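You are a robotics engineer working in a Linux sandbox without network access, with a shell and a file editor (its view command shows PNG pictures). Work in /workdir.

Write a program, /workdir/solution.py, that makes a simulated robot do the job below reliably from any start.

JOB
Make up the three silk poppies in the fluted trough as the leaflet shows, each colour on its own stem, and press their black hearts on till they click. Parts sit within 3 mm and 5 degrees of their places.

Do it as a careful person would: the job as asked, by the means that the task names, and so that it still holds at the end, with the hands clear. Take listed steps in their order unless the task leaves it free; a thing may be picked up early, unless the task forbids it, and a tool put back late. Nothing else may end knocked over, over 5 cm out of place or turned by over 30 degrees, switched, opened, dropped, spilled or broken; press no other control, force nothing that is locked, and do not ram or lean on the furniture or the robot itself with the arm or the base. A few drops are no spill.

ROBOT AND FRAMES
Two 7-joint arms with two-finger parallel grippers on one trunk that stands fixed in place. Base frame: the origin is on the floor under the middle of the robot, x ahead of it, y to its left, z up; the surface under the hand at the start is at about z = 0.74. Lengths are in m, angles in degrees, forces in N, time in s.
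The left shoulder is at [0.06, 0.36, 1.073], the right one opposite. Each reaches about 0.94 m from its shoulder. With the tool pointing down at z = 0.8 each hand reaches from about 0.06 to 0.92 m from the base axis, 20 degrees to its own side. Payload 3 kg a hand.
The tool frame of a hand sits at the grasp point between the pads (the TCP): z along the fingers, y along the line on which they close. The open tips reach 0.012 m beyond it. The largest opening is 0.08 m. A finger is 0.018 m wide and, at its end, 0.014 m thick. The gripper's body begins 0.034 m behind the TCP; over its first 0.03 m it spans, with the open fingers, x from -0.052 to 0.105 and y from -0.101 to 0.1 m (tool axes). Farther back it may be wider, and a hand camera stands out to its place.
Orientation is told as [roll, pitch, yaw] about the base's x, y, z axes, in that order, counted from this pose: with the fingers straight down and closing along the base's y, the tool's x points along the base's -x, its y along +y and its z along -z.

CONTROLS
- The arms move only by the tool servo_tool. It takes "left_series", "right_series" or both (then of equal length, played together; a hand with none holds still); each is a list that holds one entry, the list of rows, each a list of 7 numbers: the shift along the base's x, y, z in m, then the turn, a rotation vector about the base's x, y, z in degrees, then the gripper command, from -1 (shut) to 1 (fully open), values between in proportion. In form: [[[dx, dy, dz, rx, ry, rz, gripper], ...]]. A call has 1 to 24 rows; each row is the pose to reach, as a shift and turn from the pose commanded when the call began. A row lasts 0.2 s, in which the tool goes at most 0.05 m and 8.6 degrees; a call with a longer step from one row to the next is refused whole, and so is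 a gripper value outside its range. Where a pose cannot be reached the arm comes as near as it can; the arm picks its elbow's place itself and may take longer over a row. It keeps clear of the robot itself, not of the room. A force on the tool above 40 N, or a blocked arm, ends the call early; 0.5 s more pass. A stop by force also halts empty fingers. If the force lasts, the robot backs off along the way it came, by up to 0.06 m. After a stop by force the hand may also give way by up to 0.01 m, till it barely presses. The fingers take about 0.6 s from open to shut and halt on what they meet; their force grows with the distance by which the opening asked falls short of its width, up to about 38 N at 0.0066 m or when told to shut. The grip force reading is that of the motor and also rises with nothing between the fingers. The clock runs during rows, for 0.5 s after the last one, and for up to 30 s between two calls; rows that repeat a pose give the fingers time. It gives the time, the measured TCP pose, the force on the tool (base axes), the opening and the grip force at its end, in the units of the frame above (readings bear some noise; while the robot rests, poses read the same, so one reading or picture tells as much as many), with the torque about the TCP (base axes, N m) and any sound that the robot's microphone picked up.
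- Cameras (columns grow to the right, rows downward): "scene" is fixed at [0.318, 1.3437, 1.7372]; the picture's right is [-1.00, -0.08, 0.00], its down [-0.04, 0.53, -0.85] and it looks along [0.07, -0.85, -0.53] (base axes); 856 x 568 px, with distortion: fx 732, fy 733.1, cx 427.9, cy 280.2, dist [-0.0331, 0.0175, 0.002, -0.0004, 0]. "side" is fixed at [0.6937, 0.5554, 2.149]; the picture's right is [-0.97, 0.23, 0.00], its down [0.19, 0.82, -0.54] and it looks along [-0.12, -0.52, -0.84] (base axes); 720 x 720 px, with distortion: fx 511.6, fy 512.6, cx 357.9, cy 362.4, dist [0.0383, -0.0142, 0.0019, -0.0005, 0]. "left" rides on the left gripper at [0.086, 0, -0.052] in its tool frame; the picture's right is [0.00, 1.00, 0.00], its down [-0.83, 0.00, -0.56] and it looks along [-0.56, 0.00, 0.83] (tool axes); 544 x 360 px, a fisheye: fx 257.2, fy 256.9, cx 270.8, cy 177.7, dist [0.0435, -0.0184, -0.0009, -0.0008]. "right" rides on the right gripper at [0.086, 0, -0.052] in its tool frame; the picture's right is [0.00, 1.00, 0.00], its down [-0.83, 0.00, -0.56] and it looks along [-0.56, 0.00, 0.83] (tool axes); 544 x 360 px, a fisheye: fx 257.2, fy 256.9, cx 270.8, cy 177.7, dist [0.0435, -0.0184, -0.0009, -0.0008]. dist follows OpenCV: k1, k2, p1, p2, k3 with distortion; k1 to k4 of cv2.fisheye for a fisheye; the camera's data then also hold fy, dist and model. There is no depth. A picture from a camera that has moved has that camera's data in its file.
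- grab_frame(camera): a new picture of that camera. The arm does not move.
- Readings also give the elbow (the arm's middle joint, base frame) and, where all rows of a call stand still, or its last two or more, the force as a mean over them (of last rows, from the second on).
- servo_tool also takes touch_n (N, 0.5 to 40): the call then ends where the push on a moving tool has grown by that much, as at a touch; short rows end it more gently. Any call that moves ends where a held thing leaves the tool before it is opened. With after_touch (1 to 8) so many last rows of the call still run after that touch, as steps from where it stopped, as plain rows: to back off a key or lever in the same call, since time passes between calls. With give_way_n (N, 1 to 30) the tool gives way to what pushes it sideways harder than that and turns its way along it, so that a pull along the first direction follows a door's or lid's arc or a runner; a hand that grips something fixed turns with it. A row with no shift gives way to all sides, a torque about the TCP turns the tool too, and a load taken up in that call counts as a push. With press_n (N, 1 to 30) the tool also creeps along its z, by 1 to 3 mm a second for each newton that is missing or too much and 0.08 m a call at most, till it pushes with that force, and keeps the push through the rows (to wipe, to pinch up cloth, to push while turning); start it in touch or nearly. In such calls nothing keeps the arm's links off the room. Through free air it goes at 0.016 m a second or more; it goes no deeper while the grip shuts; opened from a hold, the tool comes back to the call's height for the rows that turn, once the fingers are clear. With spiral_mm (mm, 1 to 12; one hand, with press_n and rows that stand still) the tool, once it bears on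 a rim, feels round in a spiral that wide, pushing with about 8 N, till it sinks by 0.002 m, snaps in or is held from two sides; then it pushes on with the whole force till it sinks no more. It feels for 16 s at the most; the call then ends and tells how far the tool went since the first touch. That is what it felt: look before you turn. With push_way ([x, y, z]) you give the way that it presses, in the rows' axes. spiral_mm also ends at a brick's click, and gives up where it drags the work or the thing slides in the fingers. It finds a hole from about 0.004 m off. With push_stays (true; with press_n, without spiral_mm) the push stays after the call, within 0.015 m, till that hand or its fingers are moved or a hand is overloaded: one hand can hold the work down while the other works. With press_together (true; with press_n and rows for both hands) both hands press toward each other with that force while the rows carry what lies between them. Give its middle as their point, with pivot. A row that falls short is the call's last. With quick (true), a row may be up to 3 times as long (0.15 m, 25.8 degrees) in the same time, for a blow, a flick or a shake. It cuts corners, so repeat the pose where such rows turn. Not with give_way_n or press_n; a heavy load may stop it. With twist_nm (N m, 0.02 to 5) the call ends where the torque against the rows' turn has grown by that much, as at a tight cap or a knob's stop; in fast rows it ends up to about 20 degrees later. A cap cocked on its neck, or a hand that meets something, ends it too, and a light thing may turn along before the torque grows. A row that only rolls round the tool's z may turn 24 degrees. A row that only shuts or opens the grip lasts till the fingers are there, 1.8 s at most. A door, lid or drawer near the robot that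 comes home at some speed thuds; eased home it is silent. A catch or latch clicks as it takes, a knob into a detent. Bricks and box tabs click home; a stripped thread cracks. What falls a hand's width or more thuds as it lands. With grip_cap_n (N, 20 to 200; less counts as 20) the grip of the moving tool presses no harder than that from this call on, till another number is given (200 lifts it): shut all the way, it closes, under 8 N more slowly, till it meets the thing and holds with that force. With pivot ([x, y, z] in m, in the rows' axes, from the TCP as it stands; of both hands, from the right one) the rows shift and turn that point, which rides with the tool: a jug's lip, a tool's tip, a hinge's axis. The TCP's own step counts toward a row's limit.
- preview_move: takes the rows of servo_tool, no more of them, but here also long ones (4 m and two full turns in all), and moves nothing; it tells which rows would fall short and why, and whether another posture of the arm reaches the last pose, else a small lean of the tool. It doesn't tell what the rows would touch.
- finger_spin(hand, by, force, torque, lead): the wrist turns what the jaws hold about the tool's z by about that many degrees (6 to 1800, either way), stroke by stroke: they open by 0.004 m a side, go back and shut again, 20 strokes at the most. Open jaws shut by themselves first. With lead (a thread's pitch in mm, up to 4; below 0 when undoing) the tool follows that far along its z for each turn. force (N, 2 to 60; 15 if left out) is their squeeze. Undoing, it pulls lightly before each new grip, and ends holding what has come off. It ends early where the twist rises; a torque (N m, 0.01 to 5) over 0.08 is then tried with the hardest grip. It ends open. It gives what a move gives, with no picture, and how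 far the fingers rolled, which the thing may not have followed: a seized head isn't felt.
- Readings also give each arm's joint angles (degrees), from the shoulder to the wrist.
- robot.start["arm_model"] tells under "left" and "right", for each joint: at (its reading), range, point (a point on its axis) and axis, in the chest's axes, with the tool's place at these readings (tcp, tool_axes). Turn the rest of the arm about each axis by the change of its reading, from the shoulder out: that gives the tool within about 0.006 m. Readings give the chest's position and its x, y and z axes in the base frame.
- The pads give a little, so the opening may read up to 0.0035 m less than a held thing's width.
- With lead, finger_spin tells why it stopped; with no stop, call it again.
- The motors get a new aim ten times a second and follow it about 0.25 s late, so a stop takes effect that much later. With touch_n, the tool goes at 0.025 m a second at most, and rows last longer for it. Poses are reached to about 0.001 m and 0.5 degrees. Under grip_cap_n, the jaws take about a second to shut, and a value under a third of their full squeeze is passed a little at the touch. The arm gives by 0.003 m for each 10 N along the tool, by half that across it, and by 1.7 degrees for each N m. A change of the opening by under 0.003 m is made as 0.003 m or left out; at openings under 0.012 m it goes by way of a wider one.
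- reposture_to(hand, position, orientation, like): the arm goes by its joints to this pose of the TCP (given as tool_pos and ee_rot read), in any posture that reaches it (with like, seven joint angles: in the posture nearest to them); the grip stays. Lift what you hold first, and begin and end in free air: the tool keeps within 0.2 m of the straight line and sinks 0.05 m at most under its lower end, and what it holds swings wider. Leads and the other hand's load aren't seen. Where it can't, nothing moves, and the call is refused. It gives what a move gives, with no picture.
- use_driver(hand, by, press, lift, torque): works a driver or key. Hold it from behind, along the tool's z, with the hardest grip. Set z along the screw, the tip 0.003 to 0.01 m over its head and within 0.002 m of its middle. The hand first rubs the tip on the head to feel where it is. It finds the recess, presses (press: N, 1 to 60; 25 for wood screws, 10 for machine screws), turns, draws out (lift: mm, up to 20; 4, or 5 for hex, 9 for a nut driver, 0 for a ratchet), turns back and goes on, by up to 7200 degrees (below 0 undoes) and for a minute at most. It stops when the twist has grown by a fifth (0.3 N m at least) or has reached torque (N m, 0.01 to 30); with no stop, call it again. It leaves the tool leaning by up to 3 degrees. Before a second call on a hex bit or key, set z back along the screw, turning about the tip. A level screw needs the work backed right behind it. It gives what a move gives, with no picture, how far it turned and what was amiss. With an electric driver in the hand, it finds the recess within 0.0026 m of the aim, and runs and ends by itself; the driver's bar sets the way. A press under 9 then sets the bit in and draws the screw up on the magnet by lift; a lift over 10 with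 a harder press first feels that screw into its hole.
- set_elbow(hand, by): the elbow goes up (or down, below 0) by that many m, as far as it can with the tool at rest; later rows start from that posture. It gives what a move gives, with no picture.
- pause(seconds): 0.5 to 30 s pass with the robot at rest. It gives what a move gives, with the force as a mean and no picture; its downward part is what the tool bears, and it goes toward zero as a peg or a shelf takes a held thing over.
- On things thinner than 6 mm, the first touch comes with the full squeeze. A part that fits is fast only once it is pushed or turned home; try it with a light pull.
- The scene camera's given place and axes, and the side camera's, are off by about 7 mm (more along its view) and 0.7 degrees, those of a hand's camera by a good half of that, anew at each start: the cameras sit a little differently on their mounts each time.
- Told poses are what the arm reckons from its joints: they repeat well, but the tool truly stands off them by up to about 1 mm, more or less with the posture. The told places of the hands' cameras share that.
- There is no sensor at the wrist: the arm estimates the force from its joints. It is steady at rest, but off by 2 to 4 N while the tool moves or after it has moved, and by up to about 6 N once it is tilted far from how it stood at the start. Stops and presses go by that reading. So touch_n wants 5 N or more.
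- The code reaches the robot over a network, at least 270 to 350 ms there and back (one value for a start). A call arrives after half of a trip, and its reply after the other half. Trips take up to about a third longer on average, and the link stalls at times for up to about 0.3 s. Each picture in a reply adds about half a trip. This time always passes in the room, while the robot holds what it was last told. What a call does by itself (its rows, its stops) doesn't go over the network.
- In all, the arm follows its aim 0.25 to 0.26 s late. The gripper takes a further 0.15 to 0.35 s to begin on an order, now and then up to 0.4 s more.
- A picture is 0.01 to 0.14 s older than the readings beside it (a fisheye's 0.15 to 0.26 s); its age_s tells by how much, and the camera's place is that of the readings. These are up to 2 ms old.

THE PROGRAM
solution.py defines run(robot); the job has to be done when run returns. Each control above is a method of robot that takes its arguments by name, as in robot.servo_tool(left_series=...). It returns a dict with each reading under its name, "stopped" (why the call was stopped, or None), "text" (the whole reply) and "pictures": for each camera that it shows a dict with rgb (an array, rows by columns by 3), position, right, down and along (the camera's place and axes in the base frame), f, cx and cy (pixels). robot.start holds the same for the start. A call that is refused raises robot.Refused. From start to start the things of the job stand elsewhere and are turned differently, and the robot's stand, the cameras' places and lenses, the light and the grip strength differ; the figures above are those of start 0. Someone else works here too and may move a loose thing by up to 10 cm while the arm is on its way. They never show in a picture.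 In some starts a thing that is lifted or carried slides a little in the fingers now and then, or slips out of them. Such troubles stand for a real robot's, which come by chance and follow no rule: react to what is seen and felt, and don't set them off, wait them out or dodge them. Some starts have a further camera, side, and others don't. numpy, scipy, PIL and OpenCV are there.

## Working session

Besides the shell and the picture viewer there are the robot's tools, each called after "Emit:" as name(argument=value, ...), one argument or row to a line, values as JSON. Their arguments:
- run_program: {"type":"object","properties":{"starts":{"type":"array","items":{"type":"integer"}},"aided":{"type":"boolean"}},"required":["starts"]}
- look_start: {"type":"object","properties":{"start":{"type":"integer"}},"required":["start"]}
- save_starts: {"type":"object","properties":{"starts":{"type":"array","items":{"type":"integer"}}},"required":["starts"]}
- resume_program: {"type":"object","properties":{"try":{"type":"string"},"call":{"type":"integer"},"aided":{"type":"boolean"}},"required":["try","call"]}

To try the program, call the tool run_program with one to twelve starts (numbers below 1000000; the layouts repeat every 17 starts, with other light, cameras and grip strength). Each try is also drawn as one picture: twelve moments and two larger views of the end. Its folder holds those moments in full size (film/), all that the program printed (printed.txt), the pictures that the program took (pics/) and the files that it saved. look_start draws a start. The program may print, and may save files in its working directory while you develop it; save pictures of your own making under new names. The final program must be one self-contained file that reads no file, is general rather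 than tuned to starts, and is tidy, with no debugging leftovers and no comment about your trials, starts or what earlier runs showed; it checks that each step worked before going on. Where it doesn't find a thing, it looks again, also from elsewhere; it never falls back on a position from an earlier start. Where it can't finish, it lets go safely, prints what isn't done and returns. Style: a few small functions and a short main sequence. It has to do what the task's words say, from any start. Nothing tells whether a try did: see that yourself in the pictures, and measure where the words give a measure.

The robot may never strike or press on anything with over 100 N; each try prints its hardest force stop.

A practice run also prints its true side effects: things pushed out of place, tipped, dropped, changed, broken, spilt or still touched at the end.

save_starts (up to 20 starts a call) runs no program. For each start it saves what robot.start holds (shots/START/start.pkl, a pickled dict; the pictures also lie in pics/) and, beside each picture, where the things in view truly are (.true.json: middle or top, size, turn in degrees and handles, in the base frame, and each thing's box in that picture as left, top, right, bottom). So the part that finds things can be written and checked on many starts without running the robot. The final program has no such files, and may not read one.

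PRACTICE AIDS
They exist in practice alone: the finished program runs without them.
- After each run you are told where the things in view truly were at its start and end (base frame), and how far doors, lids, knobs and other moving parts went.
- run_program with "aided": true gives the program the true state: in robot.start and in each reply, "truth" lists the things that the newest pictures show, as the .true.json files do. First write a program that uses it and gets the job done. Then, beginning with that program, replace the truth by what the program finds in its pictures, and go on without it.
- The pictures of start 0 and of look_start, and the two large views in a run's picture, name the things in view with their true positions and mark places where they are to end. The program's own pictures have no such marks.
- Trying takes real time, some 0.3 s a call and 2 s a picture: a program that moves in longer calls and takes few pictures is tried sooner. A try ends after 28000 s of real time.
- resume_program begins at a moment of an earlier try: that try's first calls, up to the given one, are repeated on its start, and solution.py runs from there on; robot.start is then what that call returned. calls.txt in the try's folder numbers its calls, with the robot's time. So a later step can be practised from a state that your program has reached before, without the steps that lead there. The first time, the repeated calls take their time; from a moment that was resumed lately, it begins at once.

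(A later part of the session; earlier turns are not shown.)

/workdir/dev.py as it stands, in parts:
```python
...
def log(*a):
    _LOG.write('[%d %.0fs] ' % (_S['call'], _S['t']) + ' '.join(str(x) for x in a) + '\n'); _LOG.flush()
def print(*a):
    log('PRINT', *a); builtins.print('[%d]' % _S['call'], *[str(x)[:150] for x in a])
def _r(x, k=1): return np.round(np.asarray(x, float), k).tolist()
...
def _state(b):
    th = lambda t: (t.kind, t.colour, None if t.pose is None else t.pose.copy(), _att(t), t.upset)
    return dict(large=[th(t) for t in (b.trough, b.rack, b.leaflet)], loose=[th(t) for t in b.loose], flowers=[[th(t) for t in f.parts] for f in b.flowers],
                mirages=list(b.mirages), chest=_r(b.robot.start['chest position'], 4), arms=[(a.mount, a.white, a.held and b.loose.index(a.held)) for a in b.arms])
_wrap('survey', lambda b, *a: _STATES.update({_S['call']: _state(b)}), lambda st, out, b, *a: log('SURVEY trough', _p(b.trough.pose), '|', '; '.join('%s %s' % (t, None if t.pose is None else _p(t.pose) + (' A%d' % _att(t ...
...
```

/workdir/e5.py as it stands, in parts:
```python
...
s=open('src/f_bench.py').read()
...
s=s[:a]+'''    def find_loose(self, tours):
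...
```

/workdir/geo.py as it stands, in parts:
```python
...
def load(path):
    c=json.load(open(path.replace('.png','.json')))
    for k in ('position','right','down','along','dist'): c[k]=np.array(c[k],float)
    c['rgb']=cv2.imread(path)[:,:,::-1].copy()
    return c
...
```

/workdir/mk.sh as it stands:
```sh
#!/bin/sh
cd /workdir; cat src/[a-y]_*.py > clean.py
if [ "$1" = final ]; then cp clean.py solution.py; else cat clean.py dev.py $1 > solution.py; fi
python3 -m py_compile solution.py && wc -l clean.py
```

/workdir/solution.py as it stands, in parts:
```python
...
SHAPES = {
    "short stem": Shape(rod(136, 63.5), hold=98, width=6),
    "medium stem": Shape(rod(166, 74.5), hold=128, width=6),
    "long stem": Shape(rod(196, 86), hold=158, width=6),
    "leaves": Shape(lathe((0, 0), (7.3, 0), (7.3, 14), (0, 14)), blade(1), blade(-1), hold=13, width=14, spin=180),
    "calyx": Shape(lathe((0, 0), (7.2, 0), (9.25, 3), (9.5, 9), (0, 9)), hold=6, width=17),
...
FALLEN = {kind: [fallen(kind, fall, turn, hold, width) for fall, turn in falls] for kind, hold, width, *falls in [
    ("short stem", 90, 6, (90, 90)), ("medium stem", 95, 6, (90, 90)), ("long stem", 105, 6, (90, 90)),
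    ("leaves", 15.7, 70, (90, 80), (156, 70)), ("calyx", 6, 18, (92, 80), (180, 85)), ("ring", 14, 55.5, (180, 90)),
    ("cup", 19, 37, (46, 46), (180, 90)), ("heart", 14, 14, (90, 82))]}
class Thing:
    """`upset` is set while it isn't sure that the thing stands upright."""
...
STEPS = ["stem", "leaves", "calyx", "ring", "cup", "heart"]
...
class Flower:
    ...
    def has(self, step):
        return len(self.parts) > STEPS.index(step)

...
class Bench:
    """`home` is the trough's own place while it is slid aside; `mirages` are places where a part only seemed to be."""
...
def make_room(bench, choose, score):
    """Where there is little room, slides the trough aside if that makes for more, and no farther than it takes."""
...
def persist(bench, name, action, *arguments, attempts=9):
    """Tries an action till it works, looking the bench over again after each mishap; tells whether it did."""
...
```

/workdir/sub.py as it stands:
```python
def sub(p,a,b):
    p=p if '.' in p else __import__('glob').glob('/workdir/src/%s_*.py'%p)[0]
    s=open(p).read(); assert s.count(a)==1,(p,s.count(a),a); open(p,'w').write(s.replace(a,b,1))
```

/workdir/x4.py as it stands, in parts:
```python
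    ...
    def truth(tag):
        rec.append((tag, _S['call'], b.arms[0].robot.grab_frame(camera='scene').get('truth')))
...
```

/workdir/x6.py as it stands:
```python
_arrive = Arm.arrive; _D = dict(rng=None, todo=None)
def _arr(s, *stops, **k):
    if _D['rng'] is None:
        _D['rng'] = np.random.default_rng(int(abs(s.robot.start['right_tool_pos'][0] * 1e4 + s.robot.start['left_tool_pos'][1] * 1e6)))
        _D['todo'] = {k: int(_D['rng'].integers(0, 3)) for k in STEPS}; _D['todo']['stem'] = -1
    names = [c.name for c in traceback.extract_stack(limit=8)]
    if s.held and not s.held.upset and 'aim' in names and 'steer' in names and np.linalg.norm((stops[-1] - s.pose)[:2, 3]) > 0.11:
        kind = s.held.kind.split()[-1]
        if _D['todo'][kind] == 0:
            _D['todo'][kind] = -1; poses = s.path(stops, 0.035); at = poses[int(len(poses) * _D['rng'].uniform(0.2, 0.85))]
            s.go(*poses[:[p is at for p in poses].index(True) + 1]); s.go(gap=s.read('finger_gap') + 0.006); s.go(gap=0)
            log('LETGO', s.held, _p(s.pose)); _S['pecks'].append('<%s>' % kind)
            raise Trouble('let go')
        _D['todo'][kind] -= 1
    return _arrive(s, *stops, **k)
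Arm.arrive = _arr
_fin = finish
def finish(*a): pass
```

```bash
cd /workdir
cat > mkres.py <<'E'
import sys,pickle,base64,os
run,call=sys.argv[1],int(sys.argv[2]); n=int(sys.argv[3]) if len(sys.argv)>3 else 1
T,S=pickle.load(open(f'/workdir/runs/{run}/truth.pkl','rb')); c=max(k for k in S if k<=call); s=S[c]
import numpy as np
def L(x): return x.tolist() if isinstance(x,np.ndarray) else {k:L(v) for k,v in x.items()} if isinstance(x,dict) else [L(v) for v in x] if isinstance(x,(list,tuple)) else bool(x) if isinstance(x,np.bool_) else x
open('xr.py','w').write('''
def _run(robot):
    robot.start.setdefault('chest position', %r); s = %r
    b = Bench(robot)
    def th(x):
        t = Thing(x[0], x[1], None if x[2] is None else np.array(x[2])); t.shape = [SHAPES[x[0]], *FALLEN.get(x[0], []), *(f.righted for f in FALLEN.get(x[0], []))][x[3]]; t.upset = x[4]; return t
    b.trough, b.rack, b.leaflet = map(th, s['large']); b.parts = list(map(th, s['loose'])); b.mirages = [np.array(m) for m in s['mirages']]
    for f, p in zip(b.flowers, s['flowers']): f.parts = list(map(th, p)); b.parts += f.parts
    for a, (m, w, h) in zip(b.arms, s['arms']): a.mount, a.white = np.array(m), np.array(w)
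    b.mishap = True; todo = [(st, f) for st, f in itertools.product(STEPS, b.flowers) if not f.has(st)]
    for st, f in todo[:%d]:
        if not persist(b, f"the {st} of the {f}", mount, f, st): break
    persist(b, 'clear', withdraw)
'''%(s.get('chest',[0,0,1.0728]),L(s),n))
os.system('./mk.sh xr.py'); print('resume at',c,open(f'runs/{run}/calls.txt').readlines()[c-1])
E
python3 - <<'E'
from sub import sub
sub('dev.py',"mirages=list(b.mirages), arms=","mirages=list(b.mirages), chest=_r(b.robot.start['chest position'], 4), arms=")
E
python3 mkres.py 041_start353 510; grep -h "chest position" -r start0/*.txt 2>/dev/null | head -2; python3 - <<'E'
import pickle,glob
print(sorted({tuple(pickle.load(open(p,'rb'))['chest position']) for p in glob.glob('/workdir/shots/*/start.pkl')})[:20])
E
```

```text
1539 clean.py
resume at 505 505 991.1 s servo_tool

[(-0.0002, -0.0, 1.0729), (-0.0002, 0.0001, 1.0731), (-0.0001, -0.0001, 1.0731), (-0.0001, 0.0, 1.0729), (-0.0, 0.0, 1.0731), (0.0, 0.0001, 1.0731), (-0.0, 0.0002, 1.073), (0.0001, -0.0001, 1.0728), (0.0001, -0.0, 1.0728), (0.0001, 0.0, 1.0729), (0.0001, 0.0, 1.073), (0.0001, -0.0, 1.0732), (0.0002, -0.0002, 1.073), (0.0002, 0.0001, 1.0731)]
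```

Emit:
resume_program(
  try="041_start353",
  call=505,
  aided=true,
)

```text
start 353: the program ran to its end; ended at 1172 s after 80 calls; force stops 0; side effects: none; picture: runs/043_start353/film.png
truly, at the start (base frame, m): fluted trough middle [0.757, -0.04, 0.767], turned -94.0 degrees; short stem middle [0.86, 0.198, 0.812], turned -90.0 degrees; leaf pair middle [0.843, 0.087, 0.748], turned -93.0 degrees; flower calyx middle [0.648, 0.153, 0.744], turned -62.0 degrees; wide petal ring middle [0.798, -0.306, 0.748], turned -85.0 degrees; small petal cup middle [0.714, -0.462, 0.751], turned -108.0 degrees; long stem middle [0.86, 0.299, 0.842], turned -90.0 degrees; leaf pair middle [0.796, 0.186, 0.748], turned -34.0 degrees; flower calyx middle [0.614, 0.223, 0.744], turned -43.0 degrees; wide petal ring middle [0.897, -0.447, 0.748], turned -58.0 degrees; small petal cup middle [0.652, -0.214, 0.751], turned -21.0 degrees; medium stem middle [0.86, 0.247, 0.827], turned -90.0 degrees; leaf pair middle [0.838, 0.369, 0.748], turned 4.0 degrees; flower calyx middle [0.678, 0.258, 0.744], turned -31.0 degrees; wide petal ring middle [0.802, -0.227, 0.748], turned -7.0 degrees; small petal cup middle [0.761, -0.377, 0.751], turned 18.0 degrees
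truly, at the end (base frame, m): fluted trough middle [0.694, -0.038, 0.767], turned -95.0 degrees; short stem middle [0.701, 0.047, 0.826], turned -118.0 degrees; leaf pair middle [0.701, 0.047, 0.83], turned 112.0 degrees; flower calyx middle [0.684, -0.119, 0.901], turned 10.0 degrees; wide petal ring middle [0.701, 0.047, 0.884], turned 120.0 degrees; small petal cup middle [0.714, -0.462, 0.751], turned -108.0 degrees; long stem middle [0.694, -0.038, 0.856], turned -149.0 degrees; leaf pair middle [0.686, -0.121, 0.842], turned -68.0 degrees; flower calyx middle [0.702, 0.047, 0.871], turned -126.0 degrees; wide petal ring middle [0.694, -0.038, 0.944], turned -23.0 degrees; small petal cup middle [0.652, -0.214, 0.751], turned -21.0 degrees; medium stem middle [0.685, -0.121, 0.841], turned 68.0 degrees; leaf pair middle [0.694, -0.038, 0.854], turned 110.0 degrees; flower calyx middle [0.694, -0.038, 0.931], turned -64.0 degrees; wide petal ring middle [0.684, -0.119, 0.914], turned -95.0 degrees; small petal cup middle [0.761, -0.377, 0.751], turned 18.0 degrees
[32] the ring of the red poppy: the trough was in the way and has been slid aside
JUDGE b:+2+0? c:+0+0? r:+2-1?
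calls 80 sim 1170.9 real 174 E0 SLIDE ri
```

```bash
cd /workdir && cat >> x6.py <<'E'
def assemble(bench):
    dead = []
    for step, flower in itertools.product(STEPS, bench.flowers):
        if flower not in dead and not persist(bench, f"{step} {flower.colour}", mount, flower, step, attempts=7):
            dead.append(flower); _S['pecks'].append('DEAD')
    return True
_print = print
def print(*a):
    log('PRINT', *a)
    if 'let go' not in a[0]: builtins.print('[%d]' % _S['call'], str(a[0])[:80].replace('the ', ''))
E
./mk.sh x6.py
```

```text
1539 clean.py
```

Emit:
run_program(
  starts=[358,359,360,361,363,364,365,366,368,369],
  aided=true,
)

```text
start 358: the program ran to its end; ended at 236 s after 156 calls; force stops 0; side effects: none; picture: runs/044_start358/film.png
truly, at the start (base frame, m): fluted trough middle [0.799, -0.043, 0.767], turned -76.0 degrees; short stem middle [0.86, 0.198, 0.812], turned -90.0 degrees; leaf pair middle [0.776, 0.145, 0.748], turned -75.0 degrees; flower calyx middle [0.719, 0.172, 0.744], turned -102.0 degrees; wide petal ring middle [0.874, -0.225, 0.748], turned -92.0 degrees; small petal cup middle [0.607, -0.33, 0.751], turned -54.0 degrees; long stem middle [0.86, 0.299, 0.842], turned -90.0 degrees; leaf pair middle [0.8, 0.265, 0.748], turned -13.0 degrees; flower calyx middle [0.647, 0.251, 0.744], turned -2.0 degrees; wide petal ring middle [0.781, -0.43, 0.748], turned -58.0 degrees; small petal cup middle [0.673, -0.206, 0.751], turned -12.0 degrees; medium stem middle [0.86, 0.247, 0.827], turned -90.0 degrees; leaf pair middle [0.768, 0.363, 0.748], turned -12.0 degrees; flower calyx middle [0.689, 0.315, 0.744], turned 4.0 degrees; wide petal ring middle [0.797, -0.245, 0.748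], turned 6.0 degrees; small petal cup middle [0.678, -0.371, 0.751], turned -5.0 degrees
truly, at the end (base frame, m): fluted trough middle [0.799, -0.043, 0.767], turned -76.0 degrees; short stem middle [0.86, 0.198, 0.812], turned -90.0 degrees; leaf pair middle [0.776, 0.145, 0.748], turned -75.0 degrees; flower calyx middle [0.719, 0.172, 0.744], turned -102.0 degrees; wide petal ring middle [0.874, -0.225, 0.748], turned -92.0 degrees; small petal cup middle [0.607, -0.33, 0.751], turned -54.0 degrees; long stem middle [0.799, -0.045, 0.856], turned -109.0 degrees; leaf pair middle [0.8, 0.265, 0.748], turned -13.0 degrees; flower calyx middle [0.647, 0.251, 0.744], turned -2.0 degrees; wide petal ring middle [0.781, -0.43, 0.748], turned -58.0 degrees; small petal cup middle [0.673, -0.206, 0.751], turned -12.0 degrees; medium stem middle [0.821, -0.123, 0.841], turned 162.0 degrees; leaf pair middle [0.768, 0.363, 0.748], turned -12.0 degrees; flower calyx middle [0.689, 0.315, 0.744], turned 4.0 degrees; wide petal ring middle [0.797, -0.245, 0.748], turned 6.0 degrees; small petal cup middle [0.678, -0.371, 0.751], turned -5.0 degrees
eft arm fell short
[104] stem cream: left arm fell short
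[105] stem cream: left arm fell short
[105] Not done: stem cream.
[106] stem red: left arm fell short
[107] stem red: left arm fell short
[108] stem red: left arm fell short
[109] stem red: left arm fell short
[110] stem red: left arm fell short
[111] stem red: left arm fell short
[112] stem red: left arm fell short
[112] Not done: stem red.
[113] leaves blue: left arm fell short
[114] leaves blue: left arm fell short
[115] leaves blue: left arm fell short
[116] leaves blue: left arm fell short
[117] leaves blue: left arm fell short
[118] leaves blue: left arm fell short
[119] leaves blue: left arm fell short
[119] Not done: leaves blue.
[120] sliding trough back: left arm fell short
[122] sliding trough back: left arm fell short
[123] sliding trough back: left arm fell short
[123] Not done: sliding trough back.
[124] finishing blue poppy: left arm fell short
[125] finishing blue poppy: left arm fell short
[126] finishing blue poppy: left arm fell short
[126] Not done: finishing blue poppy.
[128] finishing cream poppy: left arm fell short
[129] finishing cream poppy: left arm fell short
[130] finishing cream poppy: left arm fell short
[130] Not done: finishing cream poppy.
[131] finishing red poppy: left arm fell short
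[132] finishing red poppy: left arm fell short
[133] finishing red poppy: left arm fell short
[133] Not done: finishing red poppy.
[135] finishing blue poppy: left arm fell short
[136] finishing blue poppy: left arm fell short
[137] finishing blue poppy: left arm fell short
[137] Not done: finishing blue poppy.
[138] finishing cream poppy: left arm fell short
[139] finishing cream poppy: left arm fell short
[140] finishing cream poppy: left arm fell short
[140] Not done: finishing cream poppy.
[141] finishing red poppy: left arm fell short
[142] finishing red poppy: left arm fell short
[143] finishing red poppy: left arm fell short
[143] Not done: finishing red poppy.
[144] taking hands clear: left arm fell short
[145] taking hands clear: left arm fell short
[146] taking hands clear: left arm fell short
[147] taking hands clear: left arm fell short
[148] taking hands clear: left arm fell short
[149] taking hands clear: left arm fell short
[151] taking hands clear: left arm fell short
[153] taking hands clear: left arm fell short
[155] taking hands clear: left arm fell short
[155] Not done: taking hands clear.
JUDGE b:??? c:??? r:???
calls 156 sim 235.0 real 286 me me lo DEAD DEAD DEAD

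start 359: the program ran to its end; ended at 1468 s after 634 calls; force stops 0; side effects: none; picture: runs/044_start359/film.png
truly, at the start (base frame, m): fluted trough middle [0.777, -0.034, 0.767], turned -91.0 degrees; short stem middle [0.86, 0.198, 0.812], turned -90.0 degrees; leaf pair middle [0.8, 0.159, 0.748], turned -62.0 degrees; flower calyx middle [0.709, 0.18, 0.744], turned -92.0 degrees; wide petal ring middle [0.84, -0.313, 0.748], turned -72.0 degrees; small petal cup middle [0.672, -0.437, 0.751], turned -42.0 degrees; long stem middle [0.86, 0.299, 0.842], turned -90.0 degrees; leaf pair middle [0.745, 0.275, 0.748], turned -5.0 degrees; flower calyx middle [0.589, 0.167, 0.744], turned -13.0 degrees; wide petal ring middle [0.785, -0.446, 0.748], turned -54.0 degrees; small petal cup middle [0.622, -0.138, 0.751], turned -49.0 degrees; medium stem middle [0.86, 0.247, 0.827], turned -90.0 degrees; leaf pair middle [0.873, 0.38, 0.748], turned -3.0 degrees; flower calyx middle [0.811, 0.26, 0.744], turned -11.0 degrees; wide petal ring middle [0.77, -0.206, 0.748], turned -11.0 degrees; small petal cup middle [0.666, -0.284, 0.751], turned 6.0 degrees
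truly, at the end (base frame, m): fluted trough middle [0.777, -0.034, 0.767], turned -91.0 degrees; short stem middle [0.778, 0.05, 0.826], turned -113.0 degrees; leaf pair middle [0.776, -0.034, 0.854], turned -68.0 degrees; flower calyx middle [0.709, 0.18, 0.744], turned -92.0 degrees; wide petal ring middle [0.84, -0.313, 0.748], turned -72.0 degrees; small petal cup middle [0.672, -0.437, 0.751], turned -42.0 degrees; long stem middle [0.776, -0.034, 0.856], turned -111.0 degrees; leaf pair middle [0.68, 0.061, 0.748], turned 167.0 degrees; flower calyx middle [0.777, -0.034, 0.931], turned -43.0 degrees; wide petal ring middle [0.777, -0.034, 0.944], turned -19.0 degrees; small petal cup middle [0.776, -0.034, 0.952], turned -54.0 degrees; medium stem middle [0.775, -0.119, 0.841], turned 170.0 degrees; leaf pair middle [0.946, 0.338, 0.748], turned -4.0 degrees; flower calyx middle [0.811, 0.26, 0.744], turned -11.0 degrees; wide petal ring middle [0.77, -0.206, 0.748], turned -11.0 degrees; small petal cup middle [0.666, -0.284, 0.751], turned 6.0 degrees
[140] leaves blue: there is no room to take green leaves to its place
[161] leaves blue: green leaves is not where it seemed to be
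[182] leaves blue: there is no room to take green leaves to its place
[202] leaves blue: there is no room to take green leaves to its place
[230] leaves blue: there is no room to take green leaves to its place
[264] leaves blue: there is no room to take green leaves to its place
[264] Not done: leaves blue.
[299] leaves cream: there is no room to take green leaves to its place
[374] leaves red: there is no room to take green leaves to its place
[394] leaves red: green leaves is not where it was
[416] leaves red: green leaves is not where it was
[438] leaves red: green leaves is not where it was
[458] leaves red: green leaves is not where it was
[479] leaves red: green leaves is not where it was
[501] leaves red: green leaves is not where it was
[501] Not done: leaves red.
JUDGE b:??? c:-2+0+1 d1 r:???
calls 634 sim 1467.7 real 2350 me lo sh <leaves> E2 E2 E2 E0 E2 E0 E0 E2 DEAD E0 E0 E2 E0 E0 E0 _ le DEAD ca ri cu he(-1.2,0)

start 360: the program ran to its end; ended at 1842 s after 976 calls; force stops 0; side effects: poppy inner1 on the floor; picture: runs/044_start360/film.png
truly, at the start (base frame, m): fluted trough middle [0.731, -0.046, 0.767], turned -102.0 degrees; short stem middle [0.86, 0.198, 0.812], turned -90.0 degrees; leaf pair middle [0.76, 0.159, 0.748], turned -63.0 degrees; flower calyx middle [0.673, 0.182, 0.744], turned -81.0 degrees; wide petal ring middle [0.822, -0.33, 0.748], turned -73.0 degrees; small petal cup middle [0.611, -0.379, 0.751], turned -54.0 degrees; long stem middle [0.86, 0.299, 0.842], turned -90.0 degrees; leaf pair middle [0.754, 0.245, 0.748], turned -14.0 degrees; flower calyx middle [0.628, 0.179, 0.744], turned 0.0 degrees; wide petal ring middle [0.84, -0.448, 0.748], turned -62.0 degrees; small petal cup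 middle [0.608, -0.112, 0.751], turned -4.0 degrees; medium stem middle [0.86, 0.247, 0.827], turned -90.0 degrees; leaf pair middle [0.657, 0.348, 0.748], turned 5.0 degrees; flower calyx middle [0.773, 0.302, 0.744], turned -15.0 degrees; wide petal ring middle [0.78, -0.239, 0.748], turned -34.0 degrees; small petal cup middle [0.659, -0.304, 0.751], turned 34.0 degrees
truly, at the end (base frame, m): fluted trough middle [0.728, -0.046, 0.767], turned -102.0 degrees; short stem middle [0.745, 0.037, 0.826], turned -121.0 degrees; leaf pair middle [0.727, -0.046, 0.854], turned -87.0 degrees; flower calyx middle [0.729, 0.08, 0.798], turned -156.0 degrees; wide petal ring middle [0.822, -0.33, 0.748], turned -73.0 degrees; small petal cup middle [0.611, -0.379, 0.751], turned -54.0 degrees; long stem middle [0.728, -0.046, 0.856], turned -116.0 degrees; leaf pair middle [0.711, -0.129, 0.842], turned -77.0 degrees; flower calyx middle [0.728, -0.046, 0.931], turned 11.0 degrees; wide petal ring middle [0.728, -0.046, 0.944], turned -101.0 degrees; small petal cup middle [0.428, 0.372, 0.011], turned 47.0 degrees; medium stem middle [0.711, -0.129, 0.841], turned -165.0 degrees; leaf pair middle [0.745, 0.037, 0.83], turned 97.0 degrees; flower calyx middle [0.711, -0.129, 0.901], turned -81.0 degrees; wide petal ring middle [0.711, -0.129, 0.914], turned -30.0 degrees; small petal cup middle [0.712, -0.129, 0.922], turned 79.0 degrees
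[553] calyx red: green calyx is not where it seemed to be
[574] calyx red: green calyx is not where it seemed to be
[595] calyx red: green calyx is not where it seemed to be
[614] calyx red: green calyx is not where it seemed to be
[637] calyx red: green calyx is not where it seemed to be
[659] calyx red: green calyx is not where it seemed to be
[659] Not done: calyx red.
[748] ring cream: trough was in way and has been slid aside
[851] cup cream: cream cup is not to be seen
[864] cup cream: cream cup is not to be seen
[878] cup cream: cream cup is not to be seen
[891] cup cream: cream cup is not to be seen
[904] cup cream: cream cup is not to be seen
[918] cup cream: cream cup is not to be seen
[918] Not done: cup cream.
JUDGE b:+0+0+1 d2 c:-10+1? r:-6??
calls 976 sim 1841.4 real 2357 me lo sh <leaves> E0 E0 E0 le(0.4,0.6) leX le(-1.5,0) leX le(0,1.3) ca ca <calyx> DEAD ri <ring> E0 SLIDE ri cu <cup> DEAD he SLIDE

start 361: the program ran to its end; ended at 1751 s after 997 calls; force stops 0; side effects: none; picture: runs/044_start361/film.png
truly, at the start (base frame, m): fluted trough middle [0.767, -0.054, 0.767], turned -68.0 degrees; short stem middle [0.86, 0.198, 0.812], turned -90.0 degrees; leaf pair middle [0.781, 0.148, 0.748], turned -86.0 degrees; flower calyx middle [0.694, 0.153, 0.744], turned -97.0 degrees; wide petal ring middle [0.854, -0.303, 0.748], turned -90.0 degrees; small petal cup middle [0.676, -0.389, 0.751], turned -99.0 degrees; long stem middle [0.86, 0.299, 0.842], turned -90.0 degrees; leaf pair middle [0.798, 0.226, 0.748], turned -30.0 degrees; flower calyx middle [0.822, 0.103, 0.744], turned -9.0 degrees; wide petal ring middle [0.879, -0.433, 0.748], turned -61.0 degrees; small petal cup middle [0.626, -0.226, 0.751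], turned -38.0 degrees; medium stem middle [0.86, 0.247, 0.827], turned -90.0 degrees; leaf pair middle [0.726, 0.377, 0.748], turned 4.0 degrees; flower calyx middle [0.8, 0.278, 0.744], turned -5.0 degrees; wide petal ring middle [0.759, -0.27, 0.748], turned -10.0 degrees; small petal cup middle [0.592, -0.326, 0.751], turned 14.0 degrees
truly, at the end (base frame, m): fluted trough middle [0.767, -0.054, 0.767], turned -68.0 degrees; short stem middle [0.735, 0.024, 0.826], turned -105.0 degrees; leaf pair middle [0.767, -0.054, 0.854], turned -43.0 degrees; flower calyx middle [0.767, -0.055, 0.931], turned -100.0 degrees; wide petal ring middle [0.735, 0.024, 0.884], turned -139.0 degrees; small petal cup middle [0.735, 0.024, 0.892], turned -176.0 degrees; long stem middle [0.767, -0.054, 0.856], turned -112.0 degrees; leaf pair middle [0.735, 0.024, 0.83], turned -44.0 degrees; flower calyx middle [0.735, 0.024, 0.871], turned 86.0 degrees; wide petal ring middle [0.767, -0.055, 0.944], turned -68.0 degrees; small petal cup middle [0.767, -0.055, 0.952], turned -33.0 degrees; medium stem middle [0.799, -0.133, 0.841], turned 170.0 degrees; leaf pair middle [0.799, -0.133, 0.842], turned -43.0 degrees; flower calyx middle [0.799, -0.133, 0.901], turned -42.0 degrees; wide petal ring middle [0.799, -0.133, 0.914], turned 76.0 degrees; small petal cup middle [0.799, -0.133, 0.922], turned 113.0 degrees
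[150] leaves cream: green leaves is not where it was
[760] heart cream: black heart is not where it seemed to be
[782] heart cream: black heart is not where it seemed to be
[805] heart cream: black heart is not where it seemed to be
[852] heart red: black heart is not to be seen
[870] heart red: black heart is not where it seemed to be
[892] heart red: black heart is not where it seemed to be
[913] heart red: black heart is not where it seemed to be
[934] heart red: black heart is not where it seemed to be
[958] heart red: black heart is not where it seemed to be
[979] heart red: black heart is not where it seemed to be
[979] Not done: heart red.
JUDGE b:+0+0+1 d0 c:+0+0-1 d1 r:-1+1+0 d1
calls 997 sim 1750.8 real 2340 me lo sh le(0.7,0) <leaves> E0 E0 leX le le(-0.4,-0.6) ca ca <calyx> E0 ca(1.2,0) <ring> E0 ri ri ri(1.2,0) cu cu <cup> E0 cu he(1.2,0) <heart> E0 he DEAD

start 363: the program ran to its end; ended at 1481 s after 710 calls; force stops 0; side effects: none; picture: runs/044_start363/film.png
truly, at the start (base frame, m): fluted trough middle [0.782, -0.044, 0.767], turned -91.0 degrees; short stem middle [0.86, 0.198, 0.812], turned -90.0 degrees; leaf pair middle [0.794, 0.134, 0.748], turned -91.0 degrees; flower calyx middle [0.714, 0.056, 0.744], turned -87.0 degrees; wide petal ring middle [0.829, -0.309, 0.748], turned -79.0 degrees; small petal cup middle [0.609, -0.425, 0.751], turned -86.0 degrees; long stem middle [0.86, 0.299, 0.842], turned -90.0 degrees; leaf pair middle [0.804, 0.249, 0.748], turned -64.0 degrees; flower calyx middle [0.715, 0.231, 0.744], turned -60.0 degrees; wide petal ring middle [0.897, -0.43, 0.748], turned -33.0 degrees; small petal cup middle [0.615, -0.184, 0.751], turned -51.0 degrees; medium stem middle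 [0.86, 0.247, 0.827], turned -90.0 degrees; leaf pair middle [0.787, 0.397, 0.748], turned 4.0 degrees; flower calyx middle [0.594, 0.176, 0.744], turned -10.0 degrees; wide petal ring middle [0.811, -0.212, 0.748], turned -3.0 degrees; small petal cup middle [0.653, -0.262, 0.751], turned -13.0 degrees
truly, at the end (base frame, m): fluted trough middle [0.782, -0.044, 0.767], turned -91.0 degrees; short stem middle [0.783, 0.041, 0.826], turned -114.0 degrees; leaf pair middle [0.78, -0.129, 0.842], turned 113.0 degrees; flower calyx middle [0.714, 0.056, 0.744], turned -87.0 degrees; wide petal ring middle [0.829, -0.309, 0.748], turned -79.0 degrees; small petal cup middle [0.609, -0.425, 0.751], turned -86.0 degrees; long stem middle [0.781, -0.043, 0.856], turned -112.0 degrees; leaf pair middle [0.782, -0.044, 0.854], turned -66.0 degrees; flower calyx middle [0.781, -0.044, 0.931], turned -65.0 degrees; wide petal ring middle [0.781, -0.044, 0.944], turned -19.0 degrees; small petal cup middle [0.72, -0.094, 0.751], turned -52.0 degrees; medium stem middle [0.78, -0.129, 0.841], turned 166.0 degrees; leaf pair middle [0.773, -0.065, 0.8], turned -56.0 degrees; flower calyx middle [0.78, -0.129, 0.901], turned -28.0 degrees; wide petal ring middle [0.78, -0.129, 0.914], turned -19.0 degrees; small petal cup middle [0.78, -0.129, 0.922], turned 89.0 degrees
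[210] leaves cream: green leaves sits too badly in fingers
[228] leaves cream: green leaves is not where it was
[281] leaves red: green leaves is not to be seen
[294] leaves red: green leaves is not to be seen
[307] leaves red: green leaves is not to be seen
[321] leaves red: green leaves is not to be seen
[334] leaves red: green leaves is not to be seen
[347] leaves red: green leaves is not to be seen
[361] leaves red: green leaves is not to be seen
[361] Not done: leaves red.
[560] cup cream: cream cup is not where it seemed to be
[581] cup cream: cream cup is not where it seemed to be
[602] cup cream: cream cup is not where it seemed to be
[622] cup cream: cream cup is not where it seemed to be
[644] cup cream: cream cup is not where it seemed to be
[664] cup cream: cream cup is not where it seemed to be
[664] Not done: cup cream.
JUDGE b:-1+0+0 d1 c:+0+0? r:???
calls 710 sim 1480.0 real 2076 me lo sh <leaves> E0 E0 _ le _ E0 le(-0.7,0) DEAD ca ca ri ri cu E0 <cup> DEAD he

start 364: the program ran to its end; ended at 1605 s after 836 calls; force stops 0; side effects: none; picture: runs/044_start364/film.png
truly, at the start (base frame, m): fluted trough middle [0.742, -0.038, 0.767], turned -111.0 degrees; short stem middle [0.86, 0.198, 0.812], turned -90.0 degrees; leaf pair middle [0.783, 0.144, 0.748], turned -83.0 degrees; flower calyx middle [0.613, 0.05, 0.744], turned -59.0 degrees; wide petal ring middle [0.872, -0.288, 0.748], turned -55.0 degrees; small petal cup middle [0.722, -0.438, 0.751], turned -86.0 degrees; long stem middle [0.86, 0.299, 0.842], turned -90.0 degrees; leaf pair middle [0.761, 0.216, 0.748], turned 0.0 degrees; flower calyx middle [0.693, 0.157, 0.744], turned -48.0 degrees; wide petal ring middle [0.756, -0.318, 0.748], turned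 -48.0 degrees; small petal cup middle [0.662, -0.232, 0.751], turned -29.0 degrees; medium stem middle [0.86, 0.247, 0.827], turned -90.0 degrees; leaf pair middle [0.734, 0.396, 0.748], turned 18.0 degrees; flower calyx middle [0.747, 0.31, 0.744], turned 21.0 degrees; wide petal ring middle [0.779, -0.227, 0.748], turned -3.0 degrees; small petal cup middle [0.574, -0.331, 0.751], turned 6.0 degrees
truly, at the end (base frame, m): fluted trough middle [0.738, -0.036, 0.767], turned -109.0 degrees; short stem middle [0.765, 0.044, 0.826], turned -123.0 degrees; leaf pair middle [0.752, 0.001, 0.8], turned -138.0 degrees; flower calyx middle [0.742, -0.035, 0.931], turned -66.0 degrees; wide petal ring middle [0.872, -0.288, 0.748], turned -55.0 degrees; small petal cup middle [0.722, -0.438, 0.751], turned -86.0 degrees; long stem middle [0.74, -0.035, 0.856], turned -115.0 degrees; leaf pair middle [0.74, -0.035, 0.854], turned -80.0 degrees; flower calyx middle [0.693, 0.157, 0.744], turned -48.0 degrees; wide petal ring middle [0.743, -0.035, 0.944], turned -37.0 degrees; small petal cup middle [0.743, -0.035, 0.952], turned -145.0 degrees; medium stem middle [0.708, -0.118, 0.841], turned -164.0 degrees; leaf pair middle [0.707, -0.118, 0.842], turned -84.0 degrees; flower calyx middle [0.705, -0.119, 0.901], turned 28.0 degrees; wide petal ring middle [0.705, -0.119, 0.914], turned -37.0 degrees; small petal cup middle [0.705, -0.119, 0.922], turned 70.0 degrees
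[111] leaves blue: green leaves is not where it seemed to be
[347] leaves red: green leaves is not to be seen
[360] leaves red: green leaves is not to be seen
[373] leaves red: green leaves is not to be seen
[387] leaves red: green leaves is not to be seen
[400] leaves red: green leaves is not to be seen
[413] leaves red: green leaves is not to be seen
[427] leaves red: green leaves is not to be seen
[427] Not done: leaves red.
[511] calyx cream: trough was in way and has been slid aside
[536] calyx cream: trough was in way and has been slid aside
JUDGE b:+0+0-1 d6 c:+4+0+0 d5 r:???
calls 836 sim 1604.6 real 2271 me lo sh E0 E0 E0 leX le <leaves> E0 leX le(0.4,0.6) DEAD ca <calyx> SLIDE SLIDE E0 E0 ca ri ri cu cu <heart> E0 E0 E0 he he SLIDE

start 365: the program ran to its end; ended at 2401 s after 1148 calls; force stops 0; side effects: none; picture: runs/044_start365/film.png
truly, at the start (base frame, m): fluted trough middle [0.75, -0.033, 0.767], turned -103.0 degrees; short stem middle [0.86, 0.198, 0.812], turned -90.0 degrees; leaf pair middle [0.765, 0.154, 0.748], turned -70.0 degrees; flower calyx middle [0.582, 0.125, 0.744], turned -60.0 degrees; wide petal ring middle [0.887, -0.284, 0.748], turned -107.0 degrees; small petal cup middle [0.584, -0.434, 0.751], turned -87.0 degrees; long stem middle [0.86, 0.299, 0.842], turned -90.0 degrees; leaf pair middle [0.786, 0.241, 0.748], turned -33.0 degrees; flower calyx middle [0.682, 0.129, 0.744], turned -10.0 degrees; wide petal ring middle [0.867, -0.455, 0.748], turned -25.0 degrees; small petal cup middle [0.596, -0.165, 0.751], turned -7.0 degrees; medium stem middle [0.86, 0.247, 0.827], turned -90.0 degrees; leaf pair middle [0.744, 0.382, 0.748], turned 7.0 degrees; flower calyx middle [0.721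, 0.298, 0.744], turned 8.0 degrees; wide petal ring middle [0.778, -0.217, 0.748], turned 11.0 degrees; small petal cup middle [0.8, -0.375, 0.751], turned 37.0 degrees
truly, at the end (base frame, m): fluted trough middle [0.75, -0.033, 0.767], turned -103.0 degrees; short stem middle [0.77, 0.049, 0.826], turned -127.0 degrees; leaf pair middle [0.77, 0.049, 0.83], turned -80.0 degrees; flower calyx middle [0.731, -0.116, 0.901], turned -103.0 degrees; wide petal ring middle [0.769, 0.049, 0.884], turned 113.0 degrees; small petal cup middle [0.77, 0.048, 0.892], turned -141.0 degrees; long stem middle [0.751, -0.035, 0.856], turned -109.0 degrees; leaf pair middle [0.751, -0.035, 0.854], turned -66.0 degrees; flower calyx middle [0.752, -0.038, 0.931], turned -14.0 degrees; wide petal ring middle [0.752, -0.038, 0.944], turned 37.0 degrees; small petal cup middle [0.645, 0.342, 0.753], turned -158.0 degrees; medium stem middle [0.73, -0.116, 0.841], turned -162.0 degrees; leaf pair middle [0.73, -0.116, 0.842], turned -79.0 degrees; flower calyx middle [0.77, 0.048, 0.871], turned -42.0 degrees; wide petal ring middle [0.731, -0.116, 0.914], turned -31.0 degrees; small petal cup middle [0.73, -0.116, 0.922], turned 78.0 degrees
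eaves cream: green leaves is not where it seemed to be
[698] cup cream: cream cup is not where it seemed to be
[720] cup cream: cream cup is not where it seemed to be
[742] cup cream: cream cup is not where it seemed to be
[763] cup cream: cream cup is not where it seemed to be
[784] cup cream: cream cup is not where it seemed to be
[807] cup cream: cream cup is not where it seemed to be
[807] Not done: cup cream.
[872] heart blue: black heart is not where it was
[920] heart blue: black heart is not where it seemed to be
[942] heart blue: black heart is not where it seemed to be
[964] heart blue: black heart is not where it seemed to be
[985] heart blue: black heart is not where it seemed to be
[1057] heart blue: black heart is not where it seemed to be
[1057] Not done: heart blue.
py", line 1446, in next_parts
    pick_fallen(bench, flower, thing)
    ~~~~~~~~~~~^^^^^^^^^^^^^^^^^^^^^^
  File "solution.py", line 1188, in pick_fallen
    arm, site, _ = grasp(bench, lambda: choose_righting(bench, flower, thing))
                   ~~~~~^^^^^^^^^^^^^^^^^^^^^^^^^^^^^^^^^^^^^^^^^^^^^^^^^^^^^^
  File "solution.py", line 1141, in grasp
    seen = locate(look_at(bench, arm, site, tool), thing, least=0.25 if thing.upset else 0.4)
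                  ~~~~~~~^^^^^^^^^^^^^^^^^^^^^^^^
  File "solution.py", line 1024, in look_at
    travel(bench, arm, lookout, None if arm.held else site.opening(tool))
    ~~~~~~^^^^^^^^^^^^^^^^^^^^^^^^^^^^^^^^^^^^^^^^^^^^^^^^^^^^^^^^^^^^^^^
  File "solution.py", line 816, in travel
    steer(bench, arm, end, gap)
    ~~~~~^^^^^^^^^^^^^^^^^^^^^^
  File "solution.py", line 808, in steer
    arm.arrive(*route, gap=gap)
    ~~~~~~~~~~^^^^^^^^^^^^^^^^^
  File "solution.py", line 1651, in _arr
    return _arrive(s, *stops, **k)
  File "solution.py", line 548, in arrive
    self.go(*stops, **options)
    ~~~~~~~^^^^^^^^^^^^^^^^^^^
  File "solution.py", line 538, in go
    self.reply = self.robot.servo_tool(**{f"{self.side}_series": [rows]}, **options)
                 ~~~~~~~~~~~~~~~~~~~~~^^^^^^^^^^^^^^^^^^^^^^^^^^^^^^^^^^^^^^^^^^^^^^
  File "solution.py", line 1555, in f
    if time.time() - _S['t0'] > 3900: raise RuntimeError('dev watchdog')
                                      ^^^^^^^^^^^^^^^^^^^^^^^^^^^^^^^^^^
RuntimeError: dev watchdog

calls 1148 sim 2400.4 real 4168 me loX lo(-1.2,0) sh le <leaves> E1 E1 _ E0 E0 E0 le(-0.7,0) le(0.4,0.6) ca ca <calyx> E0 ca ri ri _ <ring> E0 ri cu <cup> DEAD _ cu <heart> E1 _ E1 _ DEAD E1 _ E1 _ E1 _ E1

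start 366: the program ran to its end; ended at 1135 s after 548 calls; force stops 0; side effects: none; picture: runs/044_start366/film.png
truly, at the start (base frame, m): fluted trough middle [0.713, -0.034, 0.767], turned -102.0 degrees; short stem middle [0.86, 0.198, 0.812], turned -90.0 degrees; leaf pair middle [0.791, 0.153, 0.748], turned -77.0 degrees; flower calyx middle [0.603, 0.04, 0.744], turned -98.0 degrees; wide petal ring middle [0.785, -0.326, 0.748], turned -73.0 degrees; small petal cup middle [0.595, -0.417, 0.751], turned -95.0 degrees; long stem middle [0.86, 0.299, 0.842], turned -90.0 degrees; leaf pair middle [0.748, 0.253, 0.748], turned -49.0 degrees; flower calyx middle [0.744, 0.139, 0.744], turned -63.0 degrees; wide petal ring middle [0.855, -0.457, 0.748], turned -43.0 degrees; small petal cup middle [0.599, -0.208, 0.751], turned -39.0 degrees; medium stem middle [0.86, 0.247, 0.827], turned -90.0 degrees; leaf pair middle [0.671, 0.389, 0.748], turned 2.0 degrees; flower calyx middle [0.671, 0.213, 0.744], turned -27.0 degrees; wide petal ring middle [0.773, -0.217, 0.748], turned -15.0 degrees; small petal cup middle [0.589, -0.337, 0.751], turned -32.0 degrees
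truly, at the end (base frame, m): fluted trough middle [0.713, -0.034, 0.767], turned -102.0 degrees; short stem middle [0.731, 0.049, 0.826], turned -122.0 degrees; leaf pair middle [0.734, 0.06, 0.8], turned -91.0 degrees; flower calyx middle [0.713, -0.034, 0.931], turned -99.0 degrees; wide petal ring middle [0.785, -0.326, 0.748], turned -73.0 degrees; small petal cup middle [0.595, -0.417, 0.751], turned -95.0 degrees; long stem middle [0.713, -0.034, 0.856], turned -113.0 degrees; leaf pair middle [0.694, -0.117, 0.842], turned -78.0 degrees; flower calyx middle [0.744, 0.139, 0.744], turned -63.0 degrees; wide petal ring middle [0.712, -0.034, 0.944], turned 40.0 degrees; small petal cup middle [0.712, -0.034, 0.952], turned -66.0 degrees; medium stem middle [0.695, -0.117, 0.841], turned 166.0 degrees; leaf pair middle [0.713, -0.034, 0.854], turned -80.0 degrees; flower calyx middle [0.695, -0.117, 0.901], turned -86.0 degrees; wide petal ring middle [0.694, -0.116, 0.914], turned -104.0 degrees; small petal cup middle [0.694, -0.117, 0.922], turned 77.0 degrees
[197] leaves red: left hand has no room where it should go
[217] leaves red: green leaves is not where it seemed to be
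[238] leaves red: green leaves is not where it seemed to be
[251] leaves red: left hand has no room where it should go
[271] leaves red: green leaves is not where it seemed to be
[293] leaves red: green leaves is not where it seemed to be
[293] Not done: leaves red.
JUDGE b:-1-2-1 d1 c:-3-2+0 d1 r:???
calls 548 sim 1134.2 real 1675 me lo sh le le(-0.7,0) <leaves> DEAD ca ca ri ri cu cu he(-1.2,0) he

start 368: the program ran to its end; ended at 1412 s after 663 calls; force stops 0; side effects: none; picture: runs/044_start368/film.png
truly, at the start (base frame, m): fluted trough middle [0.725, -0.049, 0.767], turned -79.0 degrees; short stem middle [0.86, 0.198, 0.812], turned -90.0 degrees; leaf pair middle [0.757, 0.166, 0.748], turned -80.0 degrees; flower calyx middle [0.611, 0.113, 0.744], turned -100.0 degrees; wide petal ring middle [0.754, -0.317, 0.748], turned -89.0 degrees; small petal cup middle [0.584, -0.414, 0.751], turned -53.0 degrees; long stem middle [0.86, 0.299, 0.842], turned -90.0 degrees; leaf pair middle [0.772, 0.251, 0.748], turned -27.0 degrees; flower calyx middle [0.658, 0.138, 0.744], turned -55.0 degrees; wide petal ring middle [0.812, -0.432, 0.748], turned -48.0 degrees; small petal cup middle [0.596, -0.16, 0.751], turned -67.0 degrees; medium stem middle [0.86, 0.247, 0.827], turned -90.0 degrees; leaf pair middle [0.682, 0.392, 0.748], turned 34.0 degrees; flower calyx middle [0.639, 0.316, 0.744], turned 3.0 degrees; wide petal ring middle [0.801, -0.235, 0.748], turned -21.0 degrees; small petal cup middle [0.712, -0.245, 0.751], turned 15.0 degrees
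truly, at the end (base frame, m): fluted trough middle [0.719, -0.052, 0.767], turned -79.0 degrees; short stem middle [0.703, 0.032, 0.826], turned -110.0 degrees; leaf pair middle [0.735, -0.135, 0.842], turned -49.0 degrees; flower calyx middle [0.611, 0.113, 0.744], turned -100.0 degrees; wide petal ring middle [0.754, -0.317, 0.748], turned -89.0 degrees; small petal cup middle [0.584, -0.414, 0.751], turned -53.0 degrees; long stem middle [0.717, -0.05, 0.856], turned -88.0 degrees; leaf pair middle [0.717, -0.05, 0.854], turned -51.0 degrees; flower calyx middle [0.658, 0.138, 0.744], turned -55.0 degrees; wide petal ring middle [0.812, -0.432, 0.748], turned -48.0 degrees; small petal cup middle [0.596, -0.16, 0.751], turned -67.0 degrees; medium stem middle [0.735, -0.135, 0.841], turned 160.0 degrees; leaf pair middle [0.72, 0.01, 0.8], turned 63.0 degrees; flower calyx middle [0.704, -0.048, 0.796], turned -19.0 degrees; wide petal ring middle [0.801, -0.235, 0.748], turned -21.0 degrees; small petal cup middle [0.712, -0.245, 0.751], turned 15.0 degrees
[223] leaves red: green leaves is not where it was
[242] leaves red: green leaves is not where it seemed to be
[263] leaves red: green leaves is not where it seemed to be
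[277] leaves red: green leaves is not to be seen
[290] leaves red: green leaves is not to be seen
[303] leaves red: green leaves is not to be seen
[324] leaves red: green leaves is not where it seemed to be
[324] Not done: leaves red.
[376] calyx blue: green calyx is not where it seemed to be
[399] calyx blue: green calyx is not where it seemed to be
[421] calyx blue: green calyx is not where it seemed to be
[446] calyx blue: trough was in way and has been slid aside
[467] calyx blue: green calyx is not where it seemed to be
[490] calyx blue: green calyx is not where it seemed to be
[490] Not done: calyx blue.
[514] calyx cream: green calyx is not where it seemed to be
[538] calyx cream: green calyx is not where it seemed to be
[561] calyx cream: left arm fell short
[565] calyx cream: left arm fell short
[586] calyx cream: green calyx is not where it seemed to be
[613] calyx cream: trough was in way and has been slid aside
[633] calyx cream: green calyx is not where it seemed to be
[633] Not done: calyx cream.
JUDGE b:+5?? c:+3?? r:???
calls 663 sim 1411.3 real 2058 me lo sh <leaves> E0 E0 E0 le(-0.7,0) le(-0.7,0) DEAD <calyx> SLIDE DEAD SLIDE DEAD SLIDE

start 369: the program ran to its end; ended at 2551 s after 1310 calls; force stops 0; side effects: none; picture: runs/044_start369/film.png
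truly, at the start (base frame, m): fluted trough middle [0.759, -0.05, 0.767], turned -114.0 degrees; short stem middle [0.86, 0.198, 0.812], turned -90.0 degrees; leaf pair middle [0.815, 0.145, 0.748], turned -63.0 degrees; flower calyx middle [0.626, 0.092, 0.744], turned -37.0 degrees; wide petal ring middle [0.785, -0.328, 0.748], turned -75.0 degrees; small petal cup middle [0.606, -0.428, 0.751], turned -41.0 degrees; long stem middle [0.86, 0.299, 0.842], turned -90.0 degrees; leaf pair middle [0.747, 0.178, 0.748], turned -54.0 degrees; flower calyx middle [0.676, 0.233, 0.744], turned -50.0 degrees; wide petal ring middle [0.78, -0.43, 0.748], turned -12.0 degrees; small petal cup middle [0.61, -0.242, 0.751], turned -12.0 degrees; medium stem middle [0.86, 0.247, 0.827], turned -90.0 degrees; leaf pair middle [0.662, 0.385, 0.748], turned 33.0 degrees; flower calyx middle [0.619, 0.32, 0.744], turned 7.0 degrees; wide petal ring middle [0.76, -0.232, 0.748], turned -6.0 degrees; small petal cup middle [0.696, -0.317, 0.751], turned -22.0 degrees
truly, at the end (base frame, m): fluted trough middle [0.763, -0.053, 0.767], turned -114.0 degrees; short stem middle [0.798, 0.025, 0.826], turned -150.0 degrees; leaf pair middle [0.798, 0.025, 0.83], turned -82.0 degrees; flower calyx middle [0.728, -0.13, 0.901], turned -11.0 degrees; wide petal ring middle [0.798, 0.025, 0.884], turned 172.0 degrees; small petal cup middle [0.798, 0.025, 0.892], turned 134.0 degrees; long stem middle [0.764, -0.055, 0.856], turned -109.0 degrees; leaf pair middle [0.728, -0.13, 0.842], turned -91.0 degrees; flower calyx middle [0.766, -0.058, 0.931], turned -28.0 degrees; wide petal ring middle [0.766, -0.058, 0.944], turned 30.0 degrees; small petal cup middle [0.766, -0.059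, 0.952], turned -4.0 degrees; medium stem middle [0.728, -0.13, 0.841], turned 156.0 degrees; leaf pair middle [0.764, -0.056, 0.854], turned -88.0 degrees; flower calyx middle [0.798, 0.025, 0.871], turned -92.0 degrees; wide petal ring middle [0.728, -0.13, 0.914], turned -43.0 degrees; small petal cup middle [0.728, -0.13, 0.922], turned -7.0 degrees
[93] stem cream: left arm fell short
[95] stem cream: left arm fell short
[113] stem cream: left arm fell short
[115] stem cream: left arm fell short
[271] leaves blue: left arm stopped: stopped in row 9 (left hand): held thing 
[273] leaves blue: green leaves has left fingers
[327] leaves blue: left arm stopped: stopped in row 5 (left hand): held thing 
[329] leaves blue: green leaves has left fingers
[449] leaves red: green leaves is not where it seemed to be
[544] calyx cream: left arm stopped: stopped in row 8 (left hand): held thing 
[926] cup red: red cup is not where it seemed to be
[959] cup red: trough was in way and has been slid aside
[998] cup red: trough was in way and has been slid aside
[1201] heart red: black heart is not to be seen
[1214] heart red: black heart is not to be seen
[1227] heart red: black heart is not to be seen
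[1241] heart red: black heart is not to be seen
[1254] heart red: black heart is not to be seen
[1267] heart red: black heart is not to be seen
[1281] heart red: black heart is not to be seen
[1281] Not done: heart red.
JUDGE b:-2-1-1 d1 c:+1+0+2 d7 r:+7-2-4 d1
calls 1310 sim 2550.8 real 3350 me loX loX loX loX loX loX lo(-0.6,1) sh <leaves> E1 E1 _ E1 E0 E0 E0 le(0.7,0) le E0 le ca(-1.2,0) E0 E0 ca(-1.2,0) caX ca(-2.4,0) ri ri _ <ring> E0 ri cu(1.2,0) cu(1.2,0) _ <cup> E1 SLIDE E1 SLIDE E1 _ E0 cu he _ <heart> E0 _ he DEAD SLIDE
```

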